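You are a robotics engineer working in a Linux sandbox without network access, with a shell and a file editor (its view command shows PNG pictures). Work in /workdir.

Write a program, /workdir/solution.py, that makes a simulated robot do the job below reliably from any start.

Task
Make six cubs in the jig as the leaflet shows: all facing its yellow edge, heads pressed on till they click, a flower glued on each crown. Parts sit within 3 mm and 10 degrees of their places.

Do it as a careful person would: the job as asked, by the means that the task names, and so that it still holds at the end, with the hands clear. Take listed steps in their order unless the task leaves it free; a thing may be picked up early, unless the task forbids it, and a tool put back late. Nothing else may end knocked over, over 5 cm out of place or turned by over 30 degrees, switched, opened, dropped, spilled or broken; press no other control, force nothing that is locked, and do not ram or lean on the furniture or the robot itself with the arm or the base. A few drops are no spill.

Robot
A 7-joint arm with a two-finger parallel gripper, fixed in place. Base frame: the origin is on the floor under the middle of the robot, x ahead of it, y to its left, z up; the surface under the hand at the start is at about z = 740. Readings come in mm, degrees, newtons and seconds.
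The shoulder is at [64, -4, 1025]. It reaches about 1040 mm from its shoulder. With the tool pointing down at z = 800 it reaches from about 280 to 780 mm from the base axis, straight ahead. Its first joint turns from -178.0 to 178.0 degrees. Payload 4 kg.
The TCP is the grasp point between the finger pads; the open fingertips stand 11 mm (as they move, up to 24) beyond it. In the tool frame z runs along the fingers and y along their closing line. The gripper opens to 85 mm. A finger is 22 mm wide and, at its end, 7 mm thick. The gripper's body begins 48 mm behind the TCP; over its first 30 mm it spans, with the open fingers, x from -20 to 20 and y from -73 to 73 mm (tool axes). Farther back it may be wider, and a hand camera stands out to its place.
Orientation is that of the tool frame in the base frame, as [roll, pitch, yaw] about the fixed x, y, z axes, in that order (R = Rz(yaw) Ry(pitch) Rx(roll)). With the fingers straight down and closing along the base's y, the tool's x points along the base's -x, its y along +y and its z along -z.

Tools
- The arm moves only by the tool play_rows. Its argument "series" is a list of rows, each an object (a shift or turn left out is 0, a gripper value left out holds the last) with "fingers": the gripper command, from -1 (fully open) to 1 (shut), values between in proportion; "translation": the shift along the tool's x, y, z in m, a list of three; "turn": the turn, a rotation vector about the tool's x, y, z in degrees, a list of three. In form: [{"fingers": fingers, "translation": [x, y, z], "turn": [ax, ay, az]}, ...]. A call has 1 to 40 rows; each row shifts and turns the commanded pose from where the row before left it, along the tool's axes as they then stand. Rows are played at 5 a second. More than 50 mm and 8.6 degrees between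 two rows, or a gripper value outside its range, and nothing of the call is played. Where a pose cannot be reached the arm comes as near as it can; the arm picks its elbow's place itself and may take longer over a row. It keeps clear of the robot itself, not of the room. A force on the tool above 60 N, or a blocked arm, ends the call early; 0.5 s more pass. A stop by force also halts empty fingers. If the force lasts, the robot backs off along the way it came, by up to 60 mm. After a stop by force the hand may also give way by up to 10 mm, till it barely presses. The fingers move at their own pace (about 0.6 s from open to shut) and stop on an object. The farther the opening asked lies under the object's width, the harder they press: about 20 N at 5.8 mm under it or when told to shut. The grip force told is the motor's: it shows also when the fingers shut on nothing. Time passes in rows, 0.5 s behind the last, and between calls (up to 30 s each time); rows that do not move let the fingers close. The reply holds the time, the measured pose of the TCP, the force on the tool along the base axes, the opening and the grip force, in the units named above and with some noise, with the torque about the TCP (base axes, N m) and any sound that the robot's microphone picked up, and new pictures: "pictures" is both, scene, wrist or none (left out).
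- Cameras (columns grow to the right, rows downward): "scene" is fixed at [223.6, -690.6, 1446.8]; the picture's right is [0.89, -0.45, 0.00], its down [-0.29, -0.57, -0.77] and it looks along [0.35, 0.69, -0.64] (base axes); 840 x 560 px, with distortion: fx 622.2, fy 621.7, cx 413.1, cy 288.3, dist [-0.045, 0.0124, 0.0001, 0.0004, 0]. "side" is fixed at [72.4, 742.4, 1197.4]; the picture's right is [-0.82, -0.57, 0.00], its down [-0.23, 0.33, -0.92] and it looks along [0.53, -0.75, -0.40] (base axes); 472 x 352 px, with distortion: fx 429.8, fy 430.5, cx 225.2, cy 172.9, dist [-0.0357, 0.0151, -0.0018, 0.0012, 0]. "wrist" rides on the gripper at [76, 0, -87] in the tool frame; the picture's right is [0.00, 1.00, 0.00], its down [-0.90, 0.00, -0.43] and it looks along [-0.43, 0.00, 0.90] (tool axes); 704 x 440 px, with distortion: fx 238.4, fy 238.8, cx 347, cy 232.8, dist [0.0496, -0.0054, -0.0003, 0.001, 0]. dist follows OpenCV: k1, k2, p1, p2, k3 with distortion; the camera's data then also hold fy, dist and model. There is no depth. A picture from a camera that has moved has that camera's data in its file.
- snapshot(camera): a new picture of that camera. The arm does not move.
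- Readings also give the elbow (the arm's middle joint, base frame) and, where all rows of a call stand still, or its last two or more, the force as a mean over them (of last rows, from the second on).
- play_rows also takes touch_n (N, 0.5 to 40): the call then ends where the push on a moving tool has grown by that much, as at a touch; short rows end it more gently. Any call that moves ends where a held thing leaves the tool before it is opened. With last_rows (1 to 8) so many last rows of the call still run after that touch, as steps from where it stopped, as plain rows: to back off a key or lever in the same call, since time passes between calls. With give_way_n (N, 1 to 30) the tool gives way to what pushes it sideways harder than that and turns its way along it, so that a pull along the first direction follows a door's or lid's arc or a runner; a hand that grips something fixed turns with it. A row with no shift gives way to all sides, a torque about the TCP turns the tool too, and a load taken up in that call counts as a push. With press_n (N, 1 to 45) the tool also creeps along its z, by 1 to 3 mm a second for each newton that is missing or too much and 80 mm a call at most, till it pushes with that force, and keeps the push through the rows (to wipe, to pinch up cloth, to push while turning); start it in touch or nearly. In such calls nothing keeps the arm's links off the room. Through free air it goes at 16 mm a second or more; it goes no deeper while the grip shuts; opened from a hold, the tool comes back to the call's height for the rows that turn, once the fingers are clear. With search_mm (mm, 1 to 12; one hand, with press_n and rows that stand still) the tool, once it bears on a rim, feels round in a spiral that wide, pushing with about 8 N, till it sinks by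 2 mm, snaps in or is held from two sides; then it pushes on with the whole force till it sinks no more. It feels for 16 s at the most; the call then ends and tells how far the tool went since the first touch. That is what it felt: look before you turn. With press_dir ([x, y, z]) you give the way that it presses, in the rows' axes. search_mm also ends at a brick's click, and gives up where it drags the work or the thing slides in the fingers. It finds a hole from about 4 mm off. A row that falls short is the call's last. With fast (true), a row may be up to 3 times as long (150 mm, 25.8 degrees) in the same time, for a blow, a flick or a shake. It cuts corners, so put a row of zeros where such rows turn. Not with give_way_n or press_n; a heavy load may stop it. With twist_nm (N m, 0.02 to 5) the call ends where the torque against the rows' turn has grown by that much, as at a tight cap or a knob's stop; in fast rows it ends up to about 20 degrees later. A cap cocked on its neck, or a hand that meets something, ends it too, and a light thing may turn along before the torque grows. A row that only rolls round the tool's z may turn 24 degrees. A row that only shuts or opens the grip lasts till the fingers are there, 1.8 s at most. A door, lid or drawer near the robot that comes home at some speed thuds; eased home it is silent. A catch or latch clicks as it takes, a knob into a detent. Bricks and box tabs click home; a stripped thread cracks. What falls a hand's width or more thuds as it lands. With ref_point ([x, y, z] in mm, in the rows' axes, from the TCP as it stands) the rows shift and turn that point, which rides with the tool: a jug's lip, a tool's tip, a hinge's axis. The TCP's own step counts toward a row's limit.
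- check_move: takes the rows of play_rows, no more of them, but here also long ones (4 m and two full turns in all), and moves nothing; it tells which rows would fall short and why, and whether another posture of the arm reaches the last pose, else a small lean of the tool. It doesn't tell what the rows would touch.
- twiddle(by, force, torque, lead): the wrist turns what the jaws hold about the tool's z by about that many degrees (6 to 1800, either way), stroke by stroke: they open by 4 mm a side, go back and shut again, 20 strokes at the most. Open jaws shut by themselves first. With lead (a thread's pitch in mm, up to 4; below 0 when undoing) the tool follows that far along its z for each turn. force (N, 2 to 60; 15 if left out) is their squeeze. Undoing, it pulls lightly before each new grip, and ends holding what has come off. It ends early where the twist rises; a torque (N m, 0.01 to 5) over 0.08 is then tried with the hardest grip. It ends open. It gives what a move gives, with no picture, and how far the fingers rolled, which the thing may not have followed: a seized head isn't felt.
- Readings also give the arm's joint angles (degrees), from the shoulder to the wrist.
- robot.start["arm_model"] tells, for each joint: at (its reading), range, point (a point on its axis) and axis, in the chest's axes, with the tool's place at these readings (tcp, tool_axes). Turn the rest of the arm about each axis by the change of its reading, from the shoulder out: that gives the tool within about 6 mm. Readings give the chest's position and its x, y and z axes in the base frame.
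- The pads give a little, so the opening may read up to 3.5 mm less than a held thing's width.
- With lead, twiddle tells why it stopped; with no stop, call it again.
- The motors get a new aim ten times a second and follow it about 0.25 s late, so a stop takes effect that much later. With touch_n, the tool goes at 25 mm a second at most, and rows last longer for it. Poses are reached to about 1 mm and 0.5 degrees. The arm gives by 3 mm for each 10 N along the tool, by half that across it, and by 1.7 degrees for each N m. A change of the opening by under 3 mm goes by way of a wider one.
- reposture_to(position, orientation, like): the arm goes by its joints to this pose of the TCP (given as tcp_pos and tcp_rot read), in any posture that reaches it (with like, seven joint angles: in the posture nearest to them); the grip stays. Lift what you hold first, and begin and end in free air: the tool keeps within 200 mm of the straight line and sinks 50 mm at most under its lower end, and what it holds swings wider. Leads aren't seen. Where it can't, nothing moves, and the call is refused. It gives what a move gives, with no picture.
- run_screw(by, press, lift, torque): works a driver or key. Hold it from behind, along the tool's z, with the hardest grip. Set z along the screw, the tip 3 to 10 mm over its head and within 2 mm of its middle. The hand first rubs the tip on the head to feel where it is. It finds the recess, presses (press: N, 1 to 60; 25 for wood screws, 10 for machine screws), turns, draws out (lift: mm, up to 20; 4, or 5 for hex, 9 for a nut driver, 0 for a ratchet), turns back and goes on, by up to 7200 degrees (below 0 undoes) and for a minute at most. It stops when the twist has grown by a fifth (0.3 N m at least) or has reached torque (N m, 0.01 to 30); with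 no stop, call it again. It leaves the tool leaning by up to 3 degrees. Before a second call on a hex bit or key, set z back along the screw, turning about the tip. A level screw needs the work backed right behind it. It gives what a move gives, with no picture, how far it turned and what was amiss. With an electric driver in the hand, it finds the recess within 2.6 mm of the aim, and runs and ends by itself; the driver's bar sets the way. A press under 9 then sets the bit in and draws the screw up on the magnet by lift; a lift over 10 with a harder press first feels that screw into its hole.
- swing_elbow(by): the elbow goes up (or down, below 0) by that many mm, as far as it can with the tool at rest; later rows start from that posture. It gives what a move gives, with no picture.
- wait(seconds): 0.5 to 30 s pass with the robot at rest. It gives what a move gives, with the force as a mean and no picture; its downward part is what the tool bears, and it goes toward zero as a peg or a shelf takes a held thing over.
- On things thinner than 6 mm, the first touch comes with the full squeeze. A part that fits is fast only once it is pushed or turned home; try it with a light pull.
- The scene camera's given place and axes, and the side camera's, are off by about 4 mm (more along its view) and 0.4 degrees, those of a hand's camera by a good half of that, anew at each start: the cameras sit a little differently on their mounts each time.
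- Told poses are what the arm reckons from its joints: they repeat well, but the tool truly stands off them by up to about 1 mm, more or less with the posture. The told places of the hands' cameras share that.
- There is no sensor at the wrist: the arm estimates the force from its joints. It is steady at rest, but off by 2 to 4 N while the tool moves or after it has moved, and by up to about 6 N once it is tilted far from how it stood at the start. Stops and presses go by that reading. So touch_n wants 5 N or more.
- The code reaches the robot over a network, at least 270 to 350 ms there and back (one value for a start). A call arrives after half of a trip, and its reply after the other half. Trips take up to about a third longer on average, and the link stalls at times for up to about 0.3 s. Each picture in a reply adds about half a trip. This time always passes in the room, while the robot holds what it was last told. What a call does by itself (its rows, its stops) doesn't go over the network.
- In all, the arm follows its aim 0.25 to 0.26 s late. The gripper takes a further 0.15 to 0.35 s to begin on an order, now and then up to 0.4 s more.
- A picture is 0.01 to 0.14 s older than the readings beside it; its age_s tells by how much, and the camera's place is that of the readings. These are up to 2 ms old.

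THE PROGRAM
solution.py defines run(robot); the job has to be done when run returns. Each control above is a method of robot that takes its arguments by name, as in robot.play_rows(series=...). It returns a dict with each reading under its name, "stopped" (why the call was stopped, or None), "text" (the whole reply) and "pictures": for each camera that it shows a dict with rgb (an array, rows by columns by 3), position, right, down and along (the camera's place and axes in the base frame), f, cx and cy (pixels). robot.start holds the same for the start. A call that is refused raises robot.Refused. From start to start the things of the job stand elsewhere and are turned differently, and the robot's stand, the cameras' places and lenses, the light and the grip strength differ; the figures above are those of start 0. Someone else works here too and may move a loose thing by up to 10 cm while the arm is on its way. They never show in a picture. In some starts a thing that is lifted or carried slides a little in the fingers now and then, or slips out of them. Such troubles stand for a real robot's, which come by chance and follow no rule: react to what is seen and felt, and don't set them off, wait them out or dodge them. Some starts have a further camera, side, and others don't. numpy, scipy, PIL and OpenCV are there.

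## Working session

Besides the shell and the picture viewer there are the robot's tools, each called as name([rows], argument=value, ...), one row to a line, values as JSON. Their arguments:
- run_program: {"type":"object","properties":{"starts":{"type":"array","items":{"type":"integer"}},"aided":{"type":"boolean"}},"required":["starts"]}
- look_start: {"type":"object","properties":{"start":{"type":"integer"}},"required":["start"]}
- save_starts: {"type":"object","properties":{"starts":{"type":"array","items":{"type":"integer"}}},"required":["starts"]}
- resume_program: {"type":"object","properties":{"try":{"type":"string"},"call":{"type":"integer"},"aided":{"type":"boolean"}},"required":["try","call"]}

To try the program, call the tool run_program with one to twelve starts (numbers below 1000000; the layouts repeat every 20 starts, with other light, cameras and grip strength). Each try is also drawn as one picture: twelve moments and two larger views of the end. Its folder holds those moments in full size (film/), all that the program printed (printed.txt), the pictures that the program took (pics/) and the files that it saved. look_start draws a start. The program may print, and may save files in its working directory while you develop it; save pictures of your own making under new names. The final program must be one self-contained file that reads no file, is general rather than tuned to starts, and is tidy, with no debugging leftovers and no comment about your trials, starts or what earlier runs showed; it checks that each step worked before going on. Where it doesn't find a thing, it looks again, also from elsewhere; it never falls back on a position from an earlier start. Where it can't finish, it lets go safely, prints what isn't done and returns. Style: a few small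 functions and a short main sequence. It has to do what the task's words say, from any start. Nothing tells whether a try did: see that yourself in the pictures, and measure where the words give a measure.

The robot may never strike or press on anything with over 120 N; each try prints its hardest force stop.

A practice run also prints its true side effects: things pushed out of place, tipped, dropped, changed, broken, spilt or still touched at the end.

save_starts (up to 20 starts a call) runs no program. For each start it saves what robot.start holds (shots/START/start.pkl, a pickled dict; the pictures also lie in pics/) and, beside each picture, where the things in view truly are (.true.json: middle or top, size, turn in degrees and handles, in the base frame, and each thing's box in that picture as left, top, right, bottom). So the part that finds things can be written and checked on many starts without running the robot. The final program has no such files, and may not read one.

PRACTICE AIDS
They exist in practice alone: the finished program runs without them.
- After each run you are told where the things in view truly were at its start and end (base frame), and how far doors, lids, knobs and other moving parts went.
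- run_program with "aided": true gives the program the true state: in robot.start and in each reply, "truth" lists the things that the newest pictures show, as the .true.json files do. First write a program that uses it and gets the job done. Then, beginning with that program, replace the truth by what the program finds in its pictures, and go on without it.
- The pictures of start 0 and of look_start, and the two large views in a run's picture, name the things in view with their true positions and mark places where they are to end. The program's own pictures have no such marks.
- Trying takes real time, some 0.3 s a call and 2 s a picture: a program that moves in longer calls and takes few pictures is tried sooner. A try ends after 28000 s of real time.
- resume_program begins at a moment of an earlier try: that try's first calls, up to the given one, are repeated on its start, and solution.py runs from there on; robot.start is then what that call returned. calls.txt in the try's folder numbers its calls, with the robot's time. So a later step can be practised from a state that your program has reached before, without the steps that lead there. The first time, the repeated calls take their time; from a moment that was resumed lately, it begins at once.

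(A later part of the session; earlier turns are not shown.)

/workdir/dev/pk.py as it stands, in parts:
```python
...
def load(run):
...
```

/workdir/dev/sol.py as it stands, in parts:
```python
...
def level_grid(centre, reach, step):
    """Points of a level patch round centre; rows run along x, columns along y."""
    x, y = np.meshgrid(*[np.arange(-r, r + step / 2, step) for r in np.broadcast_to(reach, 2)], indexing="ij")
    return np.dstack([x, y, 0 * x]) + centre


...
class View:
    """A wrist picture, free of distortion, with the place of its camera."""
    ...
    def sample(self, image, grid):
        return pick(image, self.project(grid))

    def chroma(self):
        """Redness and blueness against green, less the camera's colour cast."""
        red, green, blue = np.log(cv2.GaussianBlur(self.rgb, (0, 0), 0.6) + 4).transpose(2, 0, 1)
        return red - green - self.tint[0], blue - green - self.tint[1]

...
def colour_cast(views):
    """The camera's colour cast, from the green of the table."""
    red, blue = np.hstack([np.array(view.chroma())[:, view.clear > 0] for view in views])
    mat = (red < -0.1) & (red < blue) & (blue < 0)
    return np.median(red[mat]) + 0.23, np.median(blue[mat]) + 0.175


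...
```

```bash
cd /workdir/dev; cat tail.py; cat mk.py; cat pk.py; cat bt.py; ls /workdir/runs | tail -30; ls /workdir/runs/018_start8
```

```text
# ================================================================ DEBUG TAIL (development only)
import pickle as _pickle, traceback as _tb, sys as _sys, os as _os, time as _time
np.set_printoptions(suppress=True, precision=1, linewidth=220)
_f = open('dbg.txt', 'w'); _S = dict(n=0, t=0, crops=[], log=[], truth=[], sheet=0)
def _say(*a): print(*a, file=_f, flush=True)
_KN = {'stopped','text','time_s','tcp_pos','tcp_rot','wrist_force','wrist_torque','width','gripper_force','joint angles','elbow','chest position','chest axes','truth','pictures','arm_model',"joints allow a turn about the tool's z of"}
class _Robot:
    def __init__(s, r): s._r = r; s.start = r.start; s.Refused = r.Refused
    def __getattr__(s, name):
        def call(**k):
            try: r = getattr(s._r, name)(**k)
            except s._r.Refused as e:
                _say('  REFUSED', name, e); print('REFUSED', name, str(e)[:150]); raise
            _S['n'] += 1; _S['t'] = r.get('time_s', 0)
            if name == 'check_move': return r
            fr = _sys._getframe(1); st = []
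            while fr and fr.f_code.co_name not in ('run', 'attempt'):
                if not fr.f_code.co_name.startswith('_') and fr.f_code.co_name not in ('call', 'move', 'travel', '<listcomp>'): st.append(fr.f_code.co_name)
                fr = fr.f_back
            _say(f"{_S['n']} t{r['time_s']:.0f} {'<'.join(st[:3])} n{len(k.get('series', []))}", np.array(r['tcp_pos']), np.array(r['tcp_rot']).round(), 'F', np.array(r['wrist_force']).round(), 'w', r['width'], r['gripper_force'], 'q', [int(x) for x in r['joint angles']], ('STOP' if 'as much as was asked' in r['stopped'] else r['stopped'][:60]) if r['stopped'] else '', {a: b for a, b in r.items() if a not in _KN and a != 'mean force' and not a.startswith('stopped')} or '')
            _watch(r)
            if r.get('pictures'):
                _S['truth'] = r.get('truth', [])
                d = {a: b for a, b in r.items() if a not in ('arm_model', 'pictures')}
                d['pictures'] = {c: {**p, 'rgb': cv2.imencode('.png', p['rgb'])[1]} for c, p in r['pictures'].items()}
                d['n'] = _S['n']; d['where'] = st
                with open('pics.pkl', 'ab') as g: _pickle.dump(d, g)
            return r
        return call
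def _watch(r):
    T = Pose(np.array(r['tcp_pos']), Rotation.from_euler('xyz', r['tcp_rot'], degrees=True))
    if r['gripper_force'] > 3 and r['width'] > 3:
        for t in r.get('truth', []):
            p = T.inverse().apply(t['centre'])
            if np.linalg.norm(p - [0, 0, 22]) < 18: _say('      held', t['name'][-4:], p, 'tilt', t['tilt'], 'rel yaw', round(wrap(t['yaw'] - 90 - T.yaw)))
    if r.get('heard') and 'snap' not in str(r['heard']): print(f"{_S['n']}: heard", r['heard'])
_cg = choose_grip
def choose_grip(part, table, *a):
    hand, direct = _cg(part, table, *a); c = part.pose.place; g = level_grid([*c[:2], table + 10], 80, 1)
    im = cv2.resize(part.view.sample(part.view.rgb[:, :, ::-1].copy(), g).astype(np.uint8), (322, 322), interpolation=cv2.INTER_CUBIC)
    for (d, _), col in zip(low_obstacles(part, table), ((0, 0, 255), (255, 0, 0))):
        cv2.drawContours(im, cv2.findContours((cv2.resize(d, (322, 322)) < 0).astype(np.uint8), cv2.RETR_LIST, cv2.CHAIN_APPROX_NONE)[0], -1, col, 1)
    for p in hand.apply(finger_points(part.kind)):
        if p[2] < table + 38: cv2.circle(im, (int((p[1] - c[1] + 80.5) * 2), int((p[0] - c[0] + 80.5) * 2)), 1, (0, 255, 255) if p[2] < table + 17 else (255, 160, 0), -1)
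    im = im[51:271, 51:271].copy(); cv2.putText(im, f"{_S['n']} t{180 - hand.lean:.0f} {'D' if direct else ''}", (2, 14), 0, .5, (0, 0, 0), 2)
    _G.append(im); c = _G + [im * 0] * (-len(_G) % 8); cv2.imwrite('grips.jpg', np.vstack([np.hstack(c[i:i + 8]) for i in range(0, len(c), 8)]))
    return hand, direct
_G = []
def _flush():
    c = _S['crops']
    if c:
        while len(c) % 10: c.append(c[0] * 0)
        cv2.imwrite(f"fit_{_S['sheet']}.jpg", np.vstack([np.hstack(c[i:i + 10]) for i in range(0, len(c), 10)])); _S['sheet'] += 1; _S['crops'] = []
def _report(shape, views, res, who):
    pose, share = res; v = views[-1]; allp = np.vstack([p for p, _ in shape]); c = pose.apply(allp.mean(0)); rad = np.linalg.norm(allp - allp.mean(0), axis=1).max() + 9
    u = v.project(c); k = 90 / (rad * v.focal[0] / np.linalg.norm(c - v.origin)); M = np.array([[k, 0, 90 - k * u[0]], [0, k, 90 - k * u[1]]])
    im = cv2.warpAffine(v.rgb[:, :, ::-1].astype(np.uint8), M, (180, 180), flags=cv2.INTER_CUBIC)
    for p in v.project(pose.apply(outline(shape, pose, v)[0]))[::2]: cv2.circle(im, tuple(int(x) for x in np.clip((M @ [*p, 1]) * 8, -9999, 9999)), 5, (0, 0, 255), -1, cv2.LINE_AA, 3)
    cv2.putText(im, f"{_S['n']} {who} {share:.2f}", (2, 12), 0, .42, (255, 0, 0)); _S['crops'].append(im)
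    if len(_S['crops']) >= 60: _flush()
    name = next((K.name for K in (BODY, HEAD, FLOWER, BOTTLE) if K.shape is shape), 'glue'); T = [t for t in _S['truth'] if name in t['name'] and apart(t['centre'], pose.place) < 20]; tr = ''
    if T:
        t = min(T, key=lambda t: np.linalg.norm(t['centre'] - pose.place))
        tr = f"| true {t['centre']} yaw {wrap(t['yaw'] - 90):.0f} tilt {t['tilt']} err {pose.apply([0 if name == 'flower' else 1.1, 0, 0]) - t['centre']} {wrap(pose.yaw - t['yaw'] + 90, 72 if name == 'flower' else 360):.0f}"
    _say(f"    fit {who} {name} {pose.place} yaw {pose.yaw:.1f} lean {pose.lean:.1f} share {share:.2f} {tr}")
_fit, _best = fit, best_fit
def fit(shape, views, *a, **k):
    r = _fit(shape, views, *a, **k); who = _sys._getframe(1).f_code.co_name
    if not who.startswith('<'): _report(shape, views, r, who)
    return r
def best_fit(shape, views, *a, **k):
    r = _best(shape, views, *a, **k); _report(shape, views, r, _sys._getframe(1).f_code.co_name); return r
def _wrapf(name):
    g = globals()[name]
    def w(*a, **k):
        r = g(*a, **k); _say('   ', name, [(x.place, round(x.yaw, 1), round(180 - x.lean)) if isinstance(x, Pose) else x for x in (r if type(r) is tuple else [r])]); return r
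    globals()[name] = w
for _n in ('choose_grip', 'calibrate', 'colour_cast', 'find_jig'): _wrapf(_n)
def _init(s, *a):
    Exception.__init__(s, *a); _say('  SETBACK', *a); print(f"{_S['n']}:", str(a[0])[:70])
Setback.__init__ = _init
_run = run
def run(robot):
    t = _time.time()
    try: _run(_Robot(robot))
    except Exception: _say(_tb.format_exc()); print(_tb.format_exc()[-600:])
    _flush(); print('calls', _S['n'], 'time', _S['t'], 'real', round(_time.time() - t))
import sys
s=open('/workdir/dev/sol.py').read()
if 'final' not in sys.argv: s+=open('/workdir/dev/tail.py').read()
for f in sys.argv[1:]:
    if f.endswith('.py'): s+=open('/workdir/dev/'+f).read()
open('/workdir/solution.py','w').write(s)
import pickle,cv2,numpy as np,glob,sys
def load(run):
    out={}
    with open(glob.glob(f'/workdir/runs/{run}/pics.pkl')[0],'rb') as f:
        while True:
            try: d=pickle.load(f)
            except EOFError: break
            for p in d['pictures'].values(): p['rgb']=cv2.imdecode(p['rgb'],1)
            out[d['n']]=d
    return out
def sheet(items,out,crop=None,scale=1,cols=3):
    ims=[]
    for lab,rgb in items:
        im=np.ascontiguousarray(rgb[:,:,::-1]).astype(np.uint8)
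        if crop: im=im[crop[1]:crop[3],crop[0]:crop[2]]
        im=cv2.resize(im,None,fx=scale,fy=scale,interpolation=cv2.INTER_CUBIC)
        cv2.putText(im,str(lab),(3,16),0,.55,(0,0,255),2); ims.append(im)
    while len(ims)%cols: ims.append(ims[0]*0)
    cv2.imwrite(out,np.vstack([np.hstack(ims[i:i+cols]) for i in range(0,len(ims),cols)]))
if __name__=='__main__':
    D=load(sys.argv[1]); ns=[int(x) for x in sys.argv[2].split(',')]
    crop=eval(sys.argv[3]) if len(sys.argv)>3 else None
    sheet([(n,D[n]['pictures']['wrist']['rgb']) for n in ns],'/workdir/dev/a.png',crop,float(sys.argv[4]) if len(sys.argv)>4 else 1,int(sys.argv[5]) if len(sys.argv)>5 else 2)
import sys,re; from pk import *; import sol; from sol import *
np.set_printoptions(suppress=True,precision=1,linewidth=200)
def state(run):
    t=open(f'/workdir/runs/{run}/dbg.txt').read()
    tint=eval(re.findall(r'colour_cast (.*)',t)[-1]); 
    array=np.array
    mount,jig=eval(re.findall(r'calibrate (.*)',t)[-1])
    return tint,mount,jig,t
def tcp(d): return Pose(np.array(d['tcp_pos']),Rotation.from_euler('xyz',d['tcp_rot'],degrees=True))
def overlay(shape,pose,v,label='',size=300):
    allp=np.vstack([p for p,_ in shape]); c=pose.apply(allp.mean(0)); rad=np.linalg.norm(allp-allp.mean(0),axis=1).max()+9
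    u=v.project(c); k=size/2/(rad*v.focal[0]/np.linalg.norm(c-v.origin)); M=np.array([[k,0,size/2-k*u[0]],[0,k,size/2-k*u[1]]])
    im=cv2.warpAffine(v.rgb[:,:,::-1].astype(np.uint8),M,(size,size),flags=cv2.INTER_CUBIC)
    for p in v.project(pose.apply(outline(shape,pose,v)[0]))[::2]: cv2.circle(im,tuple(int(x) for x in np.clip((M@[*p,1])*8,-9999,9999)),5,(0,0,255),-1,cv2.LINE_AA,3)
    cv2.putText(im,label,(2,12),0,.42,(255,0,0)); return im
def grid(ims,out,cols):
    ims=list(ims)
    while len(ims)%cols: ims.append(ims[0]*0)
    cv2.imwrite(out,np.vstack([np.hstack(ims[i:i+cols]) for i in range(0,len(ims),cols)]))
if __name__=='__main__':
    shape=[(p-[0,0,103],c) for p,c in BOTTLE]; noz=NOZZLE-[0,0,103]; ims=[]
    nominal=Pose(np.zeros(3),pointing(180,-27)).backed(12).inverse()
    for run in ('015_start2','015_start3','015_start4','015_start5'):
        tint,mount,jig,t=state(run); D=load(run)
        for n,d in D.items():
            if d['where'][:1]==['take_bottle'] or d['where'][:2]==['look','dab']:
                v=View(d,tint,mount); T=tcp(d)
                starts=[T*nominal*Pose(np.array([a*0.4,0,0]),Rotation.from_rotvec([0,a,0],degrees=True)) for a in (-10,-5,0,5,10)]
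                pose,share=best_fit(shape,[v],starts,[3,2,1.5,4,5,6],reaches=(6,4,3,2,1.5,1.5))
                h=(T*nominal).inverse()*pose
                print(run[-1],n,d['where'][0][:4],round(share,2),h.place,h.turn.as_rotvec(degrees=True),'noz',h.apply(noz)-noz)
                if run[-1] in '45': ims.append(overlay(shape,pose,v,f'{run[-1]} {n} {share:.2f}',260))
    grid(ims[:21],'a.png',7)
008_start0
009_start0
010_start0
011_start0
012_start0
013_start1
013_start19
013_start28
013_start34
013_start6
013_start9
014_start0
015_start2
015_start3
015_start4
015_start5
016_start5
017_start5
018_start10
018_start11
018_start12
018_start13
018_start14
018_start15
018_start16
018_start17
018_start18
018_start24
018_start7
018_start8
calls.txt
dbg.txt
film
film.png
pics
pics.pkl
printed.txt
solution.py
```

```bash
cd /workdir/runs; cut -c1-200 018_start8/dbg.txt | head -40; for r in 018_*; do echo $r; cat $r/printed.txt | cut -c1-110 | head -30; done
```

```text
1 t6 reposture<get_bearings n0 [ 430.  -300.4  999.6] [-180.    0.    0.] F [ 1.  1. -0.] w 85.1 0.1 q [-45, 25, -10, 82, 4, 72, 35]  
2 t8 look<survey<get_bearings n7 [ 429.6 -420.3 1000.3] [-180.    0.   -0.] F [-0.  0. -0.] w 85.1 0.0 q [-53, 37, -9, 63, 5, 80, 44]  
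3 t12 look<survey<get_bearings n11 [ 429.7 -139.7 1000. ] [-180.    0.   -0.] F [ 0.  1. -0.] w 85.1 0.0 q [-32, 15, -14, 97, 3, 67, 16]  
4 t16 look<survey<get_bearings n11 [ 429.8  140.2 1000.3] [-180.    0.   -0.] F [-0. -1.  1.] w 85.1 0.0 q [0, 16, -27, 97, 7, 67, -28]  
5 t19 look<survey<get_bearings n11 [ 429.7  420.1 1000.1] [-180.    0.   -0.] F [-1.  1.  1.] w 85.1 0.1 q [35, 39, -26, 62, 16, 81, -59]  
6 t22 look<survey<get_bearings n9 [ 620.1  420.2 1000.2] [-180.  -20.   -0.] F [-0.  2.  2.] w 85.1 0.0 q [36, 47, -17, 47, 28, 73, -51]  
7 t25 look<survey<get_bearings n11 [ 619.8  140.4 1000. ] [180. -20.  -0.] F [0. 1. 1.] w 85.1 0.0 q [2, 27, -23, 84, 22, 52, -32]  
8 t29 look<survey<get_bearings n11 [ 620.  -140.1  999.6] [-180.  -20.   -0.] F [0. 0. 1.] w 85.1 0.1 q [-35, 28, -27, 84, 11, 50, 6]  
9 t32 look<survey<get_bearings n11 [ 619.9 -420.1  999.2] [-180.  -20.   -0.] F [1. 1. 0.] w 85.1 0.2 q [-52, 49, -28, 47, 9, 70, 34]  
    colour_cast [np.float32(-0.40434325), np.float32(-0.35147625)]
    find_jig [(array([576. , -14. , 759.5]), np.float64(180.0), 180)]
10 t38 get_bearings n15 [575.7 -15.4 783.9] [180.   0.   0.] F [0. 0. 0.] w 0.0 19.0 q [-14, 47, -20, 90, 21, 45, -15]  
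11 t39 feel<get_bearings n4 [575.7 -16.3 777.6] [180.  -0.   0.] F [1. 1. 2.] w 0.0 19.1 q [-14, 48, -20, 90, 21, 45, -15] STOP 
  SETBACK the table is not felt where it is seen
12 t41 recover n3 [575.8 -16.1 832.5] [180.  -0.   0.] F [1. 1. 0.] w 4.2 0.1 q [-15, 43, -22, 88, 19, 51, -13]  
13 t44 reposture<get_bearings n0 [ 429.7 -300.4 1000.6] [180.   0.  -0.] F [1. 0. 1.] w 4.2 0.1 q [-47, 25, -12, 82, 5, 72, 34]  
14 t48 look<survey<get_bearings n8 [ 379.9 -450.   999.5] [180.   0.  -0.] F [0. 1. 0.] w 85.1 0.1 q [-59, 35, -8, 65, 5, 79, 50]  
15 t51 look<survey<get_bearings n10 [ 379.8 -225.   999.9] [180.   0.  -0.] F [0. 1. 0.] w 85.1 0.0 q [-45, 14, -12, 98, 3, 67, 31]  
16 t54 look<survey<get_bearings n10 [380.2  -0.2 999.8] [180.   0.  -0.] F [-1.  0.  0.] w 85.1 0.1 q [-21, 6, -23, 109, 2, 64, -3]  
17 t57 look<survey<get_bearings n10 [379.7 225.2 999.9] [-180.    0.   -0.] F [0. 1. 0.] w 85.1 0.0 q [7, 17, -36, 98, 11, 67, -46]  
18 t60 look<survey<get_bearings n10 [380.  450.1 999.9] [-180.    0.   -0.] F [ 0. -0.  1.] w 85.1 0.1 q [38, 39, -33, 64, 20, 81, -68]  
19 t64 look<survey<get_bearings n10 [ 640.1  449.9 1000.4] [180. -28.   0.] F [-1.  1.  1.] w 85.1 0.1 q [38, 49, -21, 47, 40, 69, -59]  
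20 t67 look<survey<get_bearings n10 [ 639.5  225.4 1000.4] [180. -28.   0.] F [1. 3. 1.] w 85.1 0.0 q [11, 30, -25, 83, 36, 48, -51]  
21 t70 look<survey<get_bearings n10 [ 639.9   -0.3 1000.1] [180. -28.   0.] F [1. 2. 1.] w 85.1 0.1 q [-22, 25, -32, 94, 25, 37, -20]  
22 t73 look<survey<get_bearings n10 [ 639.8 -224.8 1000. ] [-180.  -28.    0.] F [1. 2. 1.] w 85.1 0.0 q [-52, 34, -41, 83, 17, 43, 11]  
23 t76 look<survey<get_bearings n10 [ 639.6 -450.1 1000.2] [180. -28.   0.] F [ 1.  2. -0.] w 85.1 0.0 q [-60, 53, -42, 47, 17, 64, 34]  
    colour_cast [np.float32(-0.36819708), np.float32(-0.35206467)]
    find_jig [(array([576. , -14. , 759.5]), np.float64(180.0), 180)]
24 t82 get_bearings n15 [575.8 -15.8 783.4] [180.   0.  -0.] F [1. 1. 0.] w 0.0 19.4 q [-19, 49, -29, 90, 30, 48, -22]  
25 t83 feel<get_bearings n4 [575.1 -16.1 777.8] [180.   0.  -0.] F [-1.  0.  3.] w 0.0 19.6 q [-18, 50, -28, 90, 30, 47, -22] STOP 
  SETBACK the table is not felt where it is seen
26 t85 recover n3 [576.  -16.3 833. ] [180.  -0.  -0.] F [1. 0. 1.] w 4.2 0.1 q [-20, 45, -31, 88, 26, 54, -19]  
27 t89 reposture<get_bearings n0 [ 429.9 -300.2 1000.2] [180.   0.   0.] F [1. 1. 1.] w 4.2 0.1 q [-46, 25, -12, 82, 5, 72, 34]  
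28 t92 look<survey<get_bearings n7 [ 429.6 -420.1 1000.3] [-180.   -0.    0.] F [0. 0. 1.] w 85.1 0.0 q [-53, 37, -9, 63, 5, 80, 44]  
29 t95 look<survey<get_bearings n11 [ 429.9 -140.2  999.8] [-180.   -0.    0.] F [ 1.  1. -1.] w 85.1 0.1 q [-32, 15, -14, 98, 4, 67, 16]  
30 t99 look<survey<get_bearings n11 [429.5 139.7 999.8] [-180.    0.    0.] F [-0. -0.  1.] w 85.1 0.0 q [0, 16, -26, 97, 7, 67, -28]  
31 t102 look<survey<get_bearings n11 [429.9 419.7 999.9] [-180.    0.    0.] F [ 0. -1.  0.] w 85.1 0.1 q [35, 39, -26, 62, 16, 81, -59]  
32 t105 look<survey<get_bearings n9 [620.4 419.7 999.7] [180. -20.   0.] F [ 1.  1. -0.] w 85.1 0.0 q [36, 47, -17, 47, 28, 73, -51]  
33 t108 look<survey<get_bearings n11 [ 619.3  140.1 1000. ] [180. -20.   0.] F [1. 2. 1.] w 85.1 0.1 q [1, 27, -23, 84, 22, 52, -32]  
34 t112 look<survey<get_bearings n11 [ 620.  -140.4  999.5] [180. -20.   0.] F [-0.  2.  1.] w 85.1 0.1 q [-35, 28, -28, 84, 11, 50, 6]  
018_start10
20: the fingers missed the body
21: stopped in row 3: the held thing left the tool; the commanded pose is 
50: the fingers missed the body
51: stopped in row 3: the held thing left the tool; the commanded pose is 
112: the fingers missed the body
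118: the fingers missed the body
119: stopped in row 3: the held thing left the tool; the commanded pose is 
125: the fingers missed the body
126: stopped in row 3: the held thing left the tool; the commanded pose is 
370: the flower does not sit as it should
392: the nozzle did not meet the crown
526: the flower does not sit as it should
559: no loose flower is in sight
590: no loose flower is in sight
624: no loose flower is in sight
656: no loose flower is in sight
691: no loose flower is in sight
Stopped: no loose flower is in sight. Not done: flower 5, flower 6
calls 692 time 1894.1 real 1709
018_start11
20: the fingers missed the body
21: stopped in row 3: the held thing left the tool; the commanded pose is 
37: the fingers missed the body
38: stopped in row 3: the held thing left the tool; the commanded pose is 
88: the fingers missed the body
271: the flower does not sit as it should
293: the nozzle did not meet the crown
361: the flower does not sit as it should
383: the nozzle did not meet the crown
453: something is in the way round the flower
458: something is in the way round the flower
463: something is in the way round the flower
468: something is in the way round the flower
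473: something is in the way round the flower
478: something is in the way round the flower
Stopped: something is in the way round the flower. Not done: flower 4, flower 5, flower 6
calls 479 time 1229.2 real 1170
018_start12
155: the head is no longer where it was
calls 449 time 1185.3 real 1144
018_start13
182: the head is not in the fingers as it was
194: the head is not in the fingers as it was
calls 481 time 1295.9 real 1229
018_start14
calls 445 time 1136.9 real 1118
018_start15
31: the fingers missed the body
calls 454 time 1189.8 real 1134
018_start16
150: something is in the way round the head
183: no good grip on a head
214: no good grip on a head
219: something is in the way round the head
250: no good grip on a head
277: stopped in row 3: the held thing left the tool; the commanded pose is 
Stopped: stopped in row 3: the held thing left the tool; the commanded pose is now the measured one. Not done:
calls 278 time 693.6 real 706
018_start17
203: stopped in row 8: the held thing left the tool; the commanded pose is 
calls 474 time 1210.3 real 1216
018_start18
129: the head is not in the fingers as it was
141: the head is not in the fingers as it was
153: the head is not in the fingers as it was
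165: the head is not in the fingers as it was
177: the head is not in the fingers as it was
200: the head is not in the fingers as it was
265: the head is not in the fingers as it was
277: the head is not in the fingers as it was
289: the head is not in the fingers as it was
301: the head is not in the fingers as it was
313: the head is not in the fingers as it was
325: the head is not in the fingers as it was
Stopped: the head is not in the fingers as it was. Not done: head 6, flower 1, flower 2, flower 3, flower 4, f
calls 330 time 837.1 real 872
018_start24
calls 448 time 1139.8 real 1111
018_start7
293: the bottle does not go into its stand
331: the bottle does not go into its stand
calls 442 time 1161.1 real 1129
018_start8
11: the table is not felt where it is seen
25: the table is not felt where it is seen
37: the table is not felt where it is seen
51: the table is not felt where it is seen
63: the table is not felt where it is seen
77: the table is not felt where it is seen
Stopped: the table is not felt where it is seen. Not done: body 1, body 2, body 3, body 4, body 5, body 6, hea
calls 78 time 252.8 real 258
```

View /workdir/runs/018_start8/film.png

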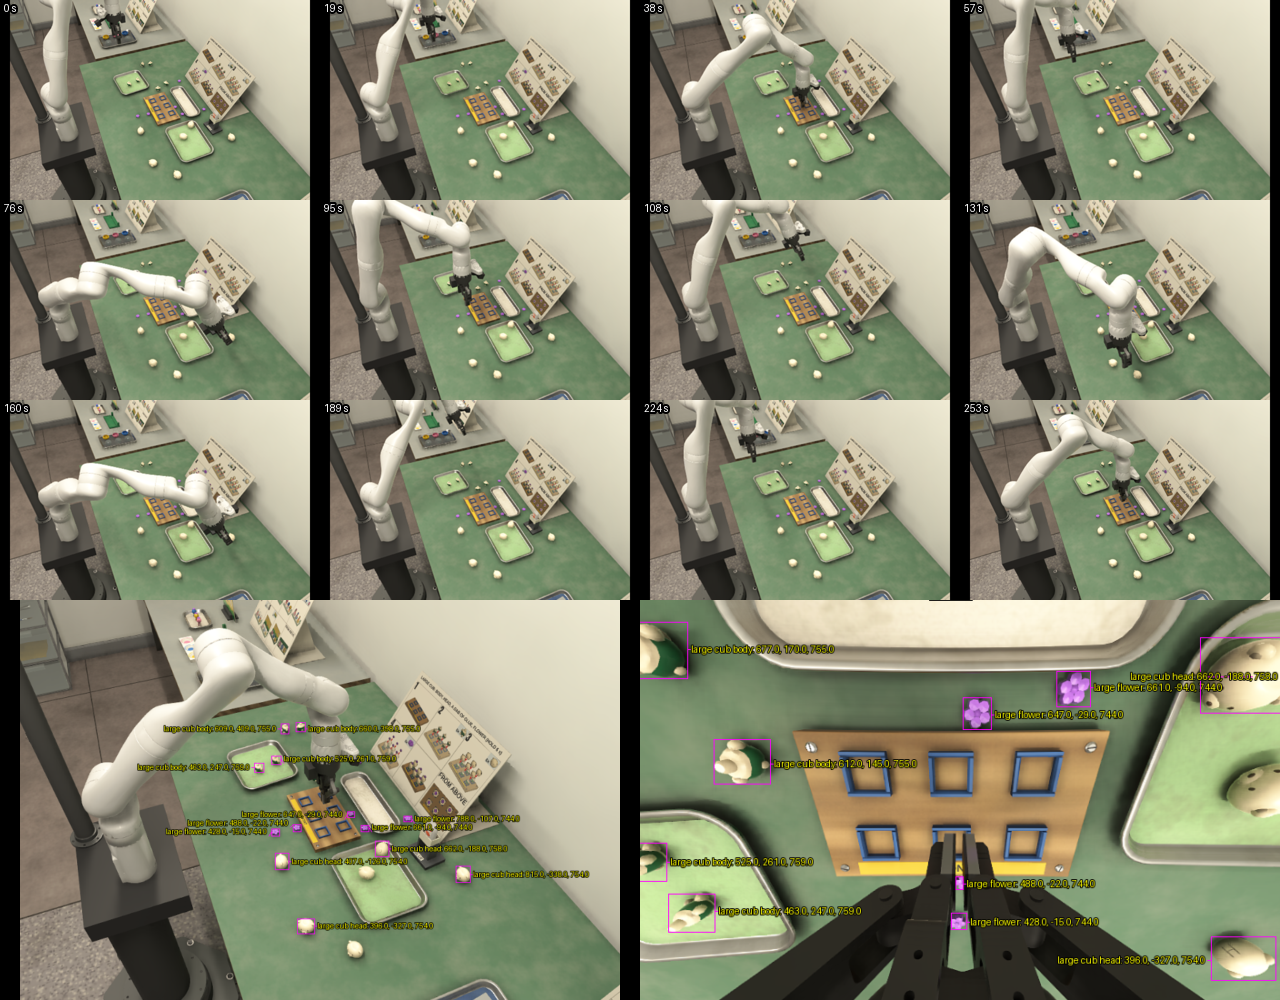

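```bash
cd /workdir/runs; grep -H -m1 colour_cast 01[358]_*/dbg.txt | sed 's/np.float32//g'; cd ../dev; python pk.py 018_start8 3,4,7,8 None 0.8 2; ls /workdir/shots | tr '\n' ' '
```

```text
015_start2/dbg.txt:    colour_cast [(-0.0376835), (-0.021110728)]
015_start3/dbg.txt:    colour_cast [(0.007759556), (-0.027008727)]
015_start4/dbg.txt:    colour_cast [(-0.006719604), (-0.0032913238)]
015_start5/dbg.txt:    colour_cast [(-0.014208809), (-0.0643775)]
018_start10/dbg.txt:    colour_cast [(0.031177029), (-0.007703021)]
018_start11/dbg.txt:    colour_cast [(-0.022151962), (-0.07268496)]
018_start12/dbg.txt:    colour_cast [(0.0065908283), (-0.03550978)]
018_start13/dbg.txt:    colour_cast [(0.0045018047), (-0.03666325)]
018_start14/dbg.txt:    colour_cast [(0.016444191), (-0.02481766)]
018_start15/dbg.txt:    colour_cast [(-0.0036325604), (-0.009471372)]
018_start16/dbg.txt:    colour_cast [(0.0133643), (-0.02806063)]
018_start17/dbg.txt:    colour_cast [(-0.03818752), (0.0034573525)]
018_start18/dbg.txt:    colour_cast [(0.0058936924), (-0.030595496)]
018_start24/dbg.txt:    colour_cast [(0.0091495365), (-0.0388629)]
018_start7/dbg.txt:    colour_cast [(-0.030211464), (-0.079421714)]
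018_start8/dbg.txt:    colour_cast [(-0.40434325), (-0.35147625)]
0 1 10 11 12 13 14 15 16 17 18 19 2 3 4 5 6 7 8 9 
```

View /workdir/dev/a.png

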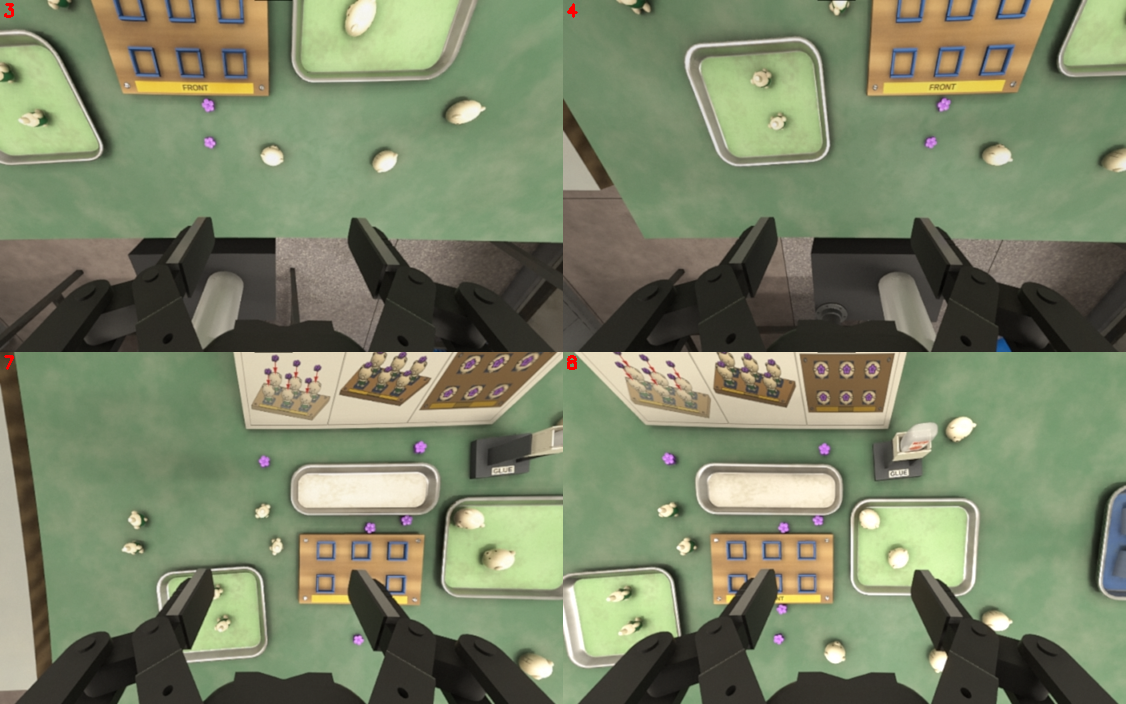

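```bash
cd /workdir/dev; cat > c1.py <<'EOF'
from bt import *
import glob
for run in sorted(glob.glob('/workdir/runs/01[58]_*')):
    run=run.split('/')[-1]
    D=load(run); V=[View(D[n],(0,0),np.zeros(6)) for n in range(2,10)]
    g=level_grid([600,0,740],(200,400),4)
    ch=[]
    for v in V:
        r,b=v.chroma(); ok=v.sample(v.clear,g)>0.9
        ch.append(np.c_[v.sample(r,g)[ok],v.sample(b,g)[ok],v.sample(v.rgb[...,1],g)[ok]])
    ch=np.vstack(ch); m=np.median(ch,axis=0)
    near=(abs(ch[:,:2]-m[:2])<0.08).all(1)
    print(run,np.round(m,3).tolist(),np.round(np.median(ch[near],axis=0),3).tolist(),round(near.mean(),2),np.round(colour_cast(V),3).tolist())
EOF
python c1.py
```

```text
015_start2 [-0.22499999403953552, -0.19499999284744263, 140.031005859375] [-0.2540000081062317, -0.19200000166893005, 133.1020050048828] 0.51 [-0.03799999877810478, -0.020999999716877937]
015_start3 [-0.17599999904632568, -0.1979999989271164, 120.39099884033203] [-0.20200000703334808, -0.19499999284744263, 117.36199951171875] 0.54 [0.00800000037997961, -0.027000000700354576]
015_start4 [-0.20100000500679016, -0.1770000010728836, 141.0] [-0.22499999403953552, -0.17399999499320984, 136.14199829101562] 0.58 [-0.007000000216066837, -0.003000000026077032]
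015_start5 [-0.1550000011920929, -0.22699999809265137, 125.39700317382812] [-0.1850000023841858, -0.2240000069141388, 122.06199645996094] 0.55 [-0.014000000432133675, -0.06400000303983688]
018_start10 [-0.15000000596046448, -0.23899999260902405, 120.76399993896484] [-0.1809999942779541, -0.2370000034570694, 117.59300231933594] 0.56 [0.03099999949336052, -0.00800000037997961]
018_start11 [-0.164000004529953, -0.22499999403953552, 154.3560028076172] [-0.18700000643730164, -0.22300000488758087, 151.24899291992188] 0.57 [-0.02199999988079071, -0.0729999989271164]
018_start12 [-0.16599999368190765, -0.20800000429153442, 137.4080047607422] [-0.18799999356269836, -0.20499999821186066, 133.18800354003906] 0.58 [0.007000000216066837, -0.035999998450279236]
018_start13 [-0.1720000058412552, -0.20600000023841858, 159.43800354003906] [-0.20200000703334808, -0.20399999618530273, 156.26499938964844] 0.56 [0.004999999888241291, -0.03700000047683716]
018_start14 [-0.16599999368190765, -0.1940000057220459, 148.51300048828125] [-0.18700000643730164, -0.19200000166893005, 144.0489959716797] 0.59 [0.01600000075995922, -0.02500000037252903]
018_start15 [-0.19699999690055847, -0.1850000023841858, 145.76600646972656] [-0.22699999809265137, -0.18199999630451202, 140.5050048828125] 0.56 [-0.004000000189989805, -0.008999999612569809]
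018_start16 [-0.1599999964237213, -0.19699999690055847, 154.90499877929688] [-0.19099999964237213, -0.19499999284744263, 151.031005859375] 0.54 [0.013000000268220901, -0.02800000086426735]
018_start17 [-0.2280000001192093, -0.17100000381469727, 139.7989959716797] [-0.25699999928474426, -0.16699999570846558, 134.56199645996094] 0.54 [-0.03799999877810478, 0.003000000026077032]
018_start18 [-0.16899999976158142, -0.20499999821186066, 141.093994140625] [-0.1940000057220459, -0.20000000298023224, 137.68800354003906] 0.54 [0.006000000052154064, -0.03099999949336052]
018_start24 [-0.15399999916553497, -0.20499999821186066, 144.156005859375] [-0.1770000010728836, -0.20200000703334808, 139.8780059814453] 0.58 [0.008999999612569809, -0.039000000804662704]
018_start7 [-0.18199999630451202, -0.23999999463558197, 161.43800354003906] [-0.20600000023841858, -0.23899999260902405, 157.6179962158203] 0.57 [-0.029999999329447746, -0.07900000363588333]
018_start8 [-0.1340000033378601, -0.2619999945163727, 151.03599548339844] [-0.15600000321865082, -0.25999999046325684, 148.0] 0.57 [-0.40400001406669617, -0.35100001096725464]
```

```bash
cd /workdir/runs; f(){ awk -v a=$2 -v b=$3 '/^[0-9]+ t/{n=$1} n>=a&&n<=b' $1/dbg.txt | sed -E 's/np.float64//g; s/ q \[[^]]*\]//; s/ +/ /g' | cut -c1-190; }; echo 10; f 018_start10 15 23; f 018_start10 107 126; echo 11; f 018_start11 15 22;  f 018_start11 83 90; echo 15; f 018_start15 26 33
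```

```text
10
15 t61 look<find_stand<get_bearings n19 [609.3 -68.4 973.3] [-180. -10. -6.] F [-0. -0. -0.] w 85.2 0.0 
 fit find_stand glue [753. -70.2 743.1] yaw -7.6 lean 0.0 share 0.39 
16 t66 look<examine<find n15 [587.5 399.7 914.9] [-180. -10. 34.] F [ 0. -0. -1.] w 85.2 0.1 
 fit examine body [634.8 432.3 760. ] yaw -16.0 lean 0.0 share 0.67 | true [636.0, 433.0, 759.0] yaw -16 tilt 0 err [-0.1 -1. 1. ] 0
 choose_grip [(array([634.5, 432.1, 792.7]), (32.0), 8), np.False_]
17 t69 look<take<fetch n7 [628.4 427.4 847.9] [-180. -8. 32.] F [0. 1. 1.] w 23.6 0.1 
 fit take body [634.7 432.3 761.9] yaw -15.6 lean 0.0 share 0.50 | true [636.0, 433.0, 759.0] yaw -16 tilt 0 err [-0.2 -1. 2.9] 0
18 t71 take<fetch<add_body n1 [630.9 429.8 827.3] [-180. -8. 32.] F [1. 1. 0.] w 23.6 0.1 
19 t73 feel<take<fetch n4 [634.9 431.8 796.2] [-180. -8. 32.] F [ 0. -0. 2.] w 23.6 0.1 
20 t74 grip<take<fetch n1 [635.1 432.2 798.5] [-180. -8. 32.] F [1. 1. 2.] w 0.0 22.3 
 SETBACK the fingers missed the body
21 t76 recover n3 [634. 430.9 817.8] [-180. -8. 32.] F [ 1. -1. 2.] w 2.8 0.0 stopped in row 3: the held thing left the tool; the commande 
 SETBACK stopped in row 3: the held thing left the tool; the commanded pose is now the measured one
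22 t77 recover n3 [625.6 425.8 867.3] [-180. -8. 32.] F [ 0. 0. -1.] w 6.0 0.2 
23 t80 look<examine<find n7 [585. 397.9 910.5] [180. -10. 34.] F [0. 1. 2.] w 85.2 0.0 
 fit examine body [635.9 432.9 760. ] yaw -15.5 lean 0.0 share 0.69 | true [637.0, 433.0, 759.0] yaw -16 tilt 0 err [-0. -0.4 1. ] 1
 choose_grip [(array([635.7, 432.6, 792.7]), (50.5), 8), np.False_]
107 t268 look<let_go<add_body n4 [606.5 76.1 842.8] [ 180. 0. -114.] F [ 1. -1. -1.] w 19.6 0.1 
 fit check body [606.9 74.7 772. ] yaw 179.8 lean 0.0 share 0.52 | true [606.0, 75.0, 769.0] yaw 179 tilt 0 err [-0.2 -0.3 3. ] 1
108 t275 look<examine<find n26 [428.3 509.5 914.2] [180. -10. 50.] F [ 0. -1. 2.] w 85.2 0.0 
 fit examine body [470.5 552.5 760. ] yaw -128.3 lean 0.0 share 0.62 | true [470.0, 553.0, 755.0] yaw -128 tilt 0 err [-0.2 -1.4 5. ] -0
 choose_grip [(array([470.3, 552.2, 792.6]), (51.7), 8), np.False_]
109 t278 look<take<fetch n7 [464.8 545.5 846.7] [-180. -8. 52.] F [2. 1. 1.] w 24.0 0.1 
 fit take body [470.4 552.5 758.9] yaw -128.1 lean 0.0 share 0.53 | true [470.0, 553.0, 755.0] yaw -128 tilt 0 err [-0.3 -1.3 3.9] -0
110 t280 take<fetch<add_body n1 [466. 548.9 823. ] [-180. -8. 52.] F [1. 1. 0.] w 24.0 0.0 
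111 t282 feel<take<fetch n4 [469.9 552.1 791. ] [-180. -8. 52.] F [2. 1. 3.] w 24.0 0.0 
112 t284 grip<take<fetch n1 [469.6 553. 794. ] [-180. -8. 52.] F [0. 0. 5.] w 0.0 25.5 
 SETBACK the fingers missed the body
113 t285 recover n3 [464.4 546. 846. ] [-180. -8. 52.] F [1. 1. 1.] w 4.0 0.1 
114 t287 look<examine<find n7 [431. 506.7 914.4] [-180. -10. 50.] F [2. 0. 0.] w 85.2 0.2 
 fit examine body [475.9 552.2 760. ] yaw -127.5 lean 0.0 share 0.66 | true [476.0, 553.0, 755.0] yaw -128 tilt 0 err [-0.8 -1.6 5. ] 0
 choose_grip [(array([475.6, 552.1, 792.6]), (34.5), 8), np.False_]
115 t291 look<take<fetch n7 [467.8 547.8 846.5] [180. -8. 35.] F [2. 1. 1.] w 24.4 0.0 
 fit take body [475.8 552.3 758. ] yaw -127.7 lean 0.0 share 0.54 | true [476.0, 553.0, 755.0] yaw -128 tilt 0 err [-0.9 -1.6 3. ] 0
116 t293 take<fetch<add_body n1 [470.8 549.4 821.3] [180. -8. 35.] F [ 1. -0. 0.] w 24.4 0.1 
117 t295 feel<take<fetch n4 [474.7 551.5 789.6] [180. -8. 35.] F [0. 1. 2.] w 24.4 0.0 
118 t296 grip<take<fetch n1 [475.3 552.5 794.2] [180. -8. 35.] F [ 2. -0. 5.] w 0.0 22.3 
 SETBACK the fingers missed the body
119 t298 recover n3 [473.1 550.3 803.8] [-180. -8. 34.] F [ 1. -1. 0.] w 2.8 0.0 stopped in row 3: the held thing left the tool; the commande 
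 SETBACK stopped in row 3: the held thing left the tool; the commanded pose is now the measured one
120 t299 recover n3 [465.6 545.3 856.1] [-180. -8. 34.] F [1. 1. 1.] w 6.0 0.0 
121 t302 look<examine<find n7 [436.7 506.3 912.9] [180. -10. 49.] F [ 1. 0. -0.] w 85.2 0.0 
 fit examine body [476.9 551.5 760. ] yaw -128.9 lean 0.0 share 0.69 | true [477.0, 552.0, 755.0] yaw -128 tilt 0 err [-0.8 -1.4 5. ] -1
 choose_grip [(array([476.8, 551.2, 792.6]), (69.1), 8), np.False_]
122 t305 look<take<fetch n8 [473.4 543.7 846. ] [-180. -8. 69.] F [0. 0. 1.] w 23.6 0.1 
 fit take body [477. 551.4 758.6] yaw -128.5 lean 0.0 share 0.52 | true [477.0, 552.0, 755.0] yaw -128 tilt 0 err [-0.7 -1.5 3.6] -0
123 t307 take<fetch<add_body n1 [474.5 546. 821.6] [180. -8. 70.] F [ 1. 1. -1.] w 23.6 0.1 
124 t309 feel<take<fetch n4 [475.7 550. 789.8] [180. -8. 70.] F [2. 2. 2.] w 23.6 0.2 
125 t310 grip<take<fetch n1 [476.9 550.9 794. ] [180. -8. 70.] F [2. 2. 4.] w 0.0 22.1 
 SETBACK the fingers missed the body
126 t312 recover n3 [476.6 548.6 810.4] [180. -8. 70.] F [1. 2. 0.] w 2.8 0.0 stopped in row 3: the held thing left the tool; the commande 
 SETBACK stopped in row 3: the held thing left the tool; the commanded pose is now the measured one
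11
15 t64 look<find_stand<get_bearings n21 [ 605.6 -299. 976.6] [180. -10. -26.] F [0. 1. 0.] w 85.3 0.0 
 fit find_stand glue [ 749.6 -324.2 744.1] yaw 1.9 lean 0.0 share 0.35 
16 t69 look<examine<find n16 [678.6 195.3 914.3] [180. -10. 16.] F [-0. -0. 0.] w 85.3 0.1 
 fit examine body [736.1 212. 760.8] yaw -31.9 lean 0.0 share 0.69 | true [737.0, 212.0, 755.0] yaw -32 tilt 0 err [ 0. -0.5 5.8] 0
 choose_grip [(array([735.8, 212. , 793.5]), (16.1), 8), np.False_]
17 t73 look<take<fetch n7 [728.3 209.5 846.9] [180. -8. 16.] F [1. 0. 0.] w 23.5 0.0 
 fit take body [736.2 212.2 759.1] yaw -31.6 lean 0.0 share 0.52 | true [737.0, 212.0, 755.0] yaw -32 tilt 0 err [ 0.1 -0.4 4.1] 0
18 t74 take<fetch<add_body n1 [731.5 209.9 822.7] [180. -8. 16.] F [ 1. -1. -0.] w 23.5 0.1 
19 t76 feel<take<fetch n4 [736. 211.9 790.7] [180. -8. 16.] F [0. 0. 0.] w 23.5 0.0 
20 t78 grip<take<fetch n1 [737.1 212.3 794.2] [180. -8. 16.] F [ 1. -1. 4.] w 0.0 14.8 
 SETBACK the fingers missed the body
21 t79 recover n3 [734.9 211.1 813. ] [180. -8. 16.] F [ 1. -0. 3.] w 4.1 0.0 stopped in row 3: the held thing left the tool; the commande 
 SETBACK stopped in row 3: the held thing left the tool; the commanded pose is now the measured one
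22 t81 recover n3 [726.3 208.8 863.9] [180. -8. 16.] F [ 1. -1. 0.] w 8.2 0.1 
83 t224 look<let_go<add_body n4 [ 604.9 -173.9 842. ] [180. 0. 24.] F [ 0. -0. 0.] w 19.7 0.2 
 fit check body [ 604.6 -173.8 772.8] yaw -179.3 lean 0.1 share 0.48 | true [605.0, -174.0, 769.0] yaw -180 tilt 0 err [-1.5 0.2 3.8] 1
84 t227 look<examine<find n11 [391.2 -37.8 914.7] [-180. -10. -6.] F [-1. -0. 0.] w 85.3 0.0 
 fit examine body [450.2 -43.2 760.8] yaw -31.6 lean 0.0 share 0.65 | true [452.0, -44.0, 755.0] yaw -32 tilt 0 err [-0.9 0.2 5.8] 0
 choose_grip [(array([450.2, -43.2, 792.2]), (34.4), 0), np.True_]
85 t232 look<take<add_body n11 [449.5 -42.9 846.3] [180. 0. 34.] F [ 1. -1. 1.] w 24.1 0.1 
 fit take body [450.4 -43.3 758.8] yaw -31.9 lean 0.0 share 0.50 | true [452.0, -44.0, 755.0] yaw -32 tilt 0 err [-0.7 0.1 3.8] 0
86 t234 take<add_body<add_next n1 [449.4 -42.4 821.7] [180. 0. 34.] F [-0. -1. 0.] w 24.1 0.0 
87 t236 feel<take<add_body n4 [449.9 -42.5 789.2] [180. 0. 34.] F [-0. -1. 0.] w 24.1 0.1 
88 t237 grip<take<add_body n1 [449.9 -42.6 789.5] [180. 0. 34.] F [ 0. -1. 1.] w 0.0 19.8 
 SETBACK the fingers missed the body
89 t239 recover n3 [449.6 -43.3 845.1] [180. -0. 34.] F [ 0. -1. -0.] w 4.1 0.2 
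90 t242 look<examine<find n11 [389.6 -36.3 914.6] [-180. -10. -6.] F [ 0. -0. 1.] w 85.3 0.0 
 fit examine body [427.4 9.8 760.8] yaw -31.5 lean 0.0 share 0.58 | true [429.0, 9.0, 755.0] yaw -31 tilt 0 err [-0.7 0.2 5.8] -1
15
26 t89 look<let_go<add_body n5 [544.8 25. 842.4] [180. 0. 31.] F [-1. 0. -2.] w 19.7 0.2 
 fit check body [543.3 25.7 769.2] yaw -179.1 lean 0.1 share 0.50 | true [543.0, 25.0, 769.0] yaw -179 tilt 0 err [-0.8 0.7 0.2] -0
27 t93 look<examine<find n14 [457.3 415.2 910.6] [-180. -10. 42.] F [0. 0. 0.] w 85.3 0.0 
 fit examine body [500.9 456.4 757.2] yaw -92.3 lean 0.0 share 0.71 | true [501.0, 454.0, 755.0] yaw -92 tilt 0 err [-0.1 1.3 2.2] -0
 choose_grip [(array([500.9, 456.4, 788.6]), (39.7), 0), np.True_]
28 t96 look<take<add_body n7 [500.3 455.5 842.6] [-180. 0. 40.] F [ 2. -1. 1.] w 24.4 0.0 
 fit take body [501. 456.3 756.2] yaw -92.1 lean 0.0 share 0.59 | true [501.0, 454.0, 755.0] yaw -92 tilt 0 err [-0. 1.2 1.2] -0
29 t98 take<add_body<add_next n1 [500.9 455.3 819.8] [-180. -0. 40.] F [-1. 0. 0.] w 24.4 0.2 
30 t100 feel<take<add_body n4 [500.4 455.5 786.7] [-180. 0. 40.] F [-0. 0. 1.] w 24.4 0.1 
31 t101 grip<take<add_body n1 [500.7 455.7 787. ] [-180. -0. 40.] F [-1. 0. 1.] w 0.0 35.2 
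 SETBACK the fingers missed the body
32 t103 recover n3 [500.7 456.2 842.2] [-180. -0. 40.] F [ 1. -1. -1.] w 4.1 0.1 
33 t105 look<examine<find n7 [456.5 415.6 911. ] [-180. -10. 42.] F [ 0. -2. 1.] w 84.7 0.0 
 fit examine body [515.3 519.5 757.2] yaw -114.5 lean 0.0 share 0.49 | true [515.0, 518.0, 755.0] yaw -114 tilt 0 err [-0.2 0.5 2.2] -0
```

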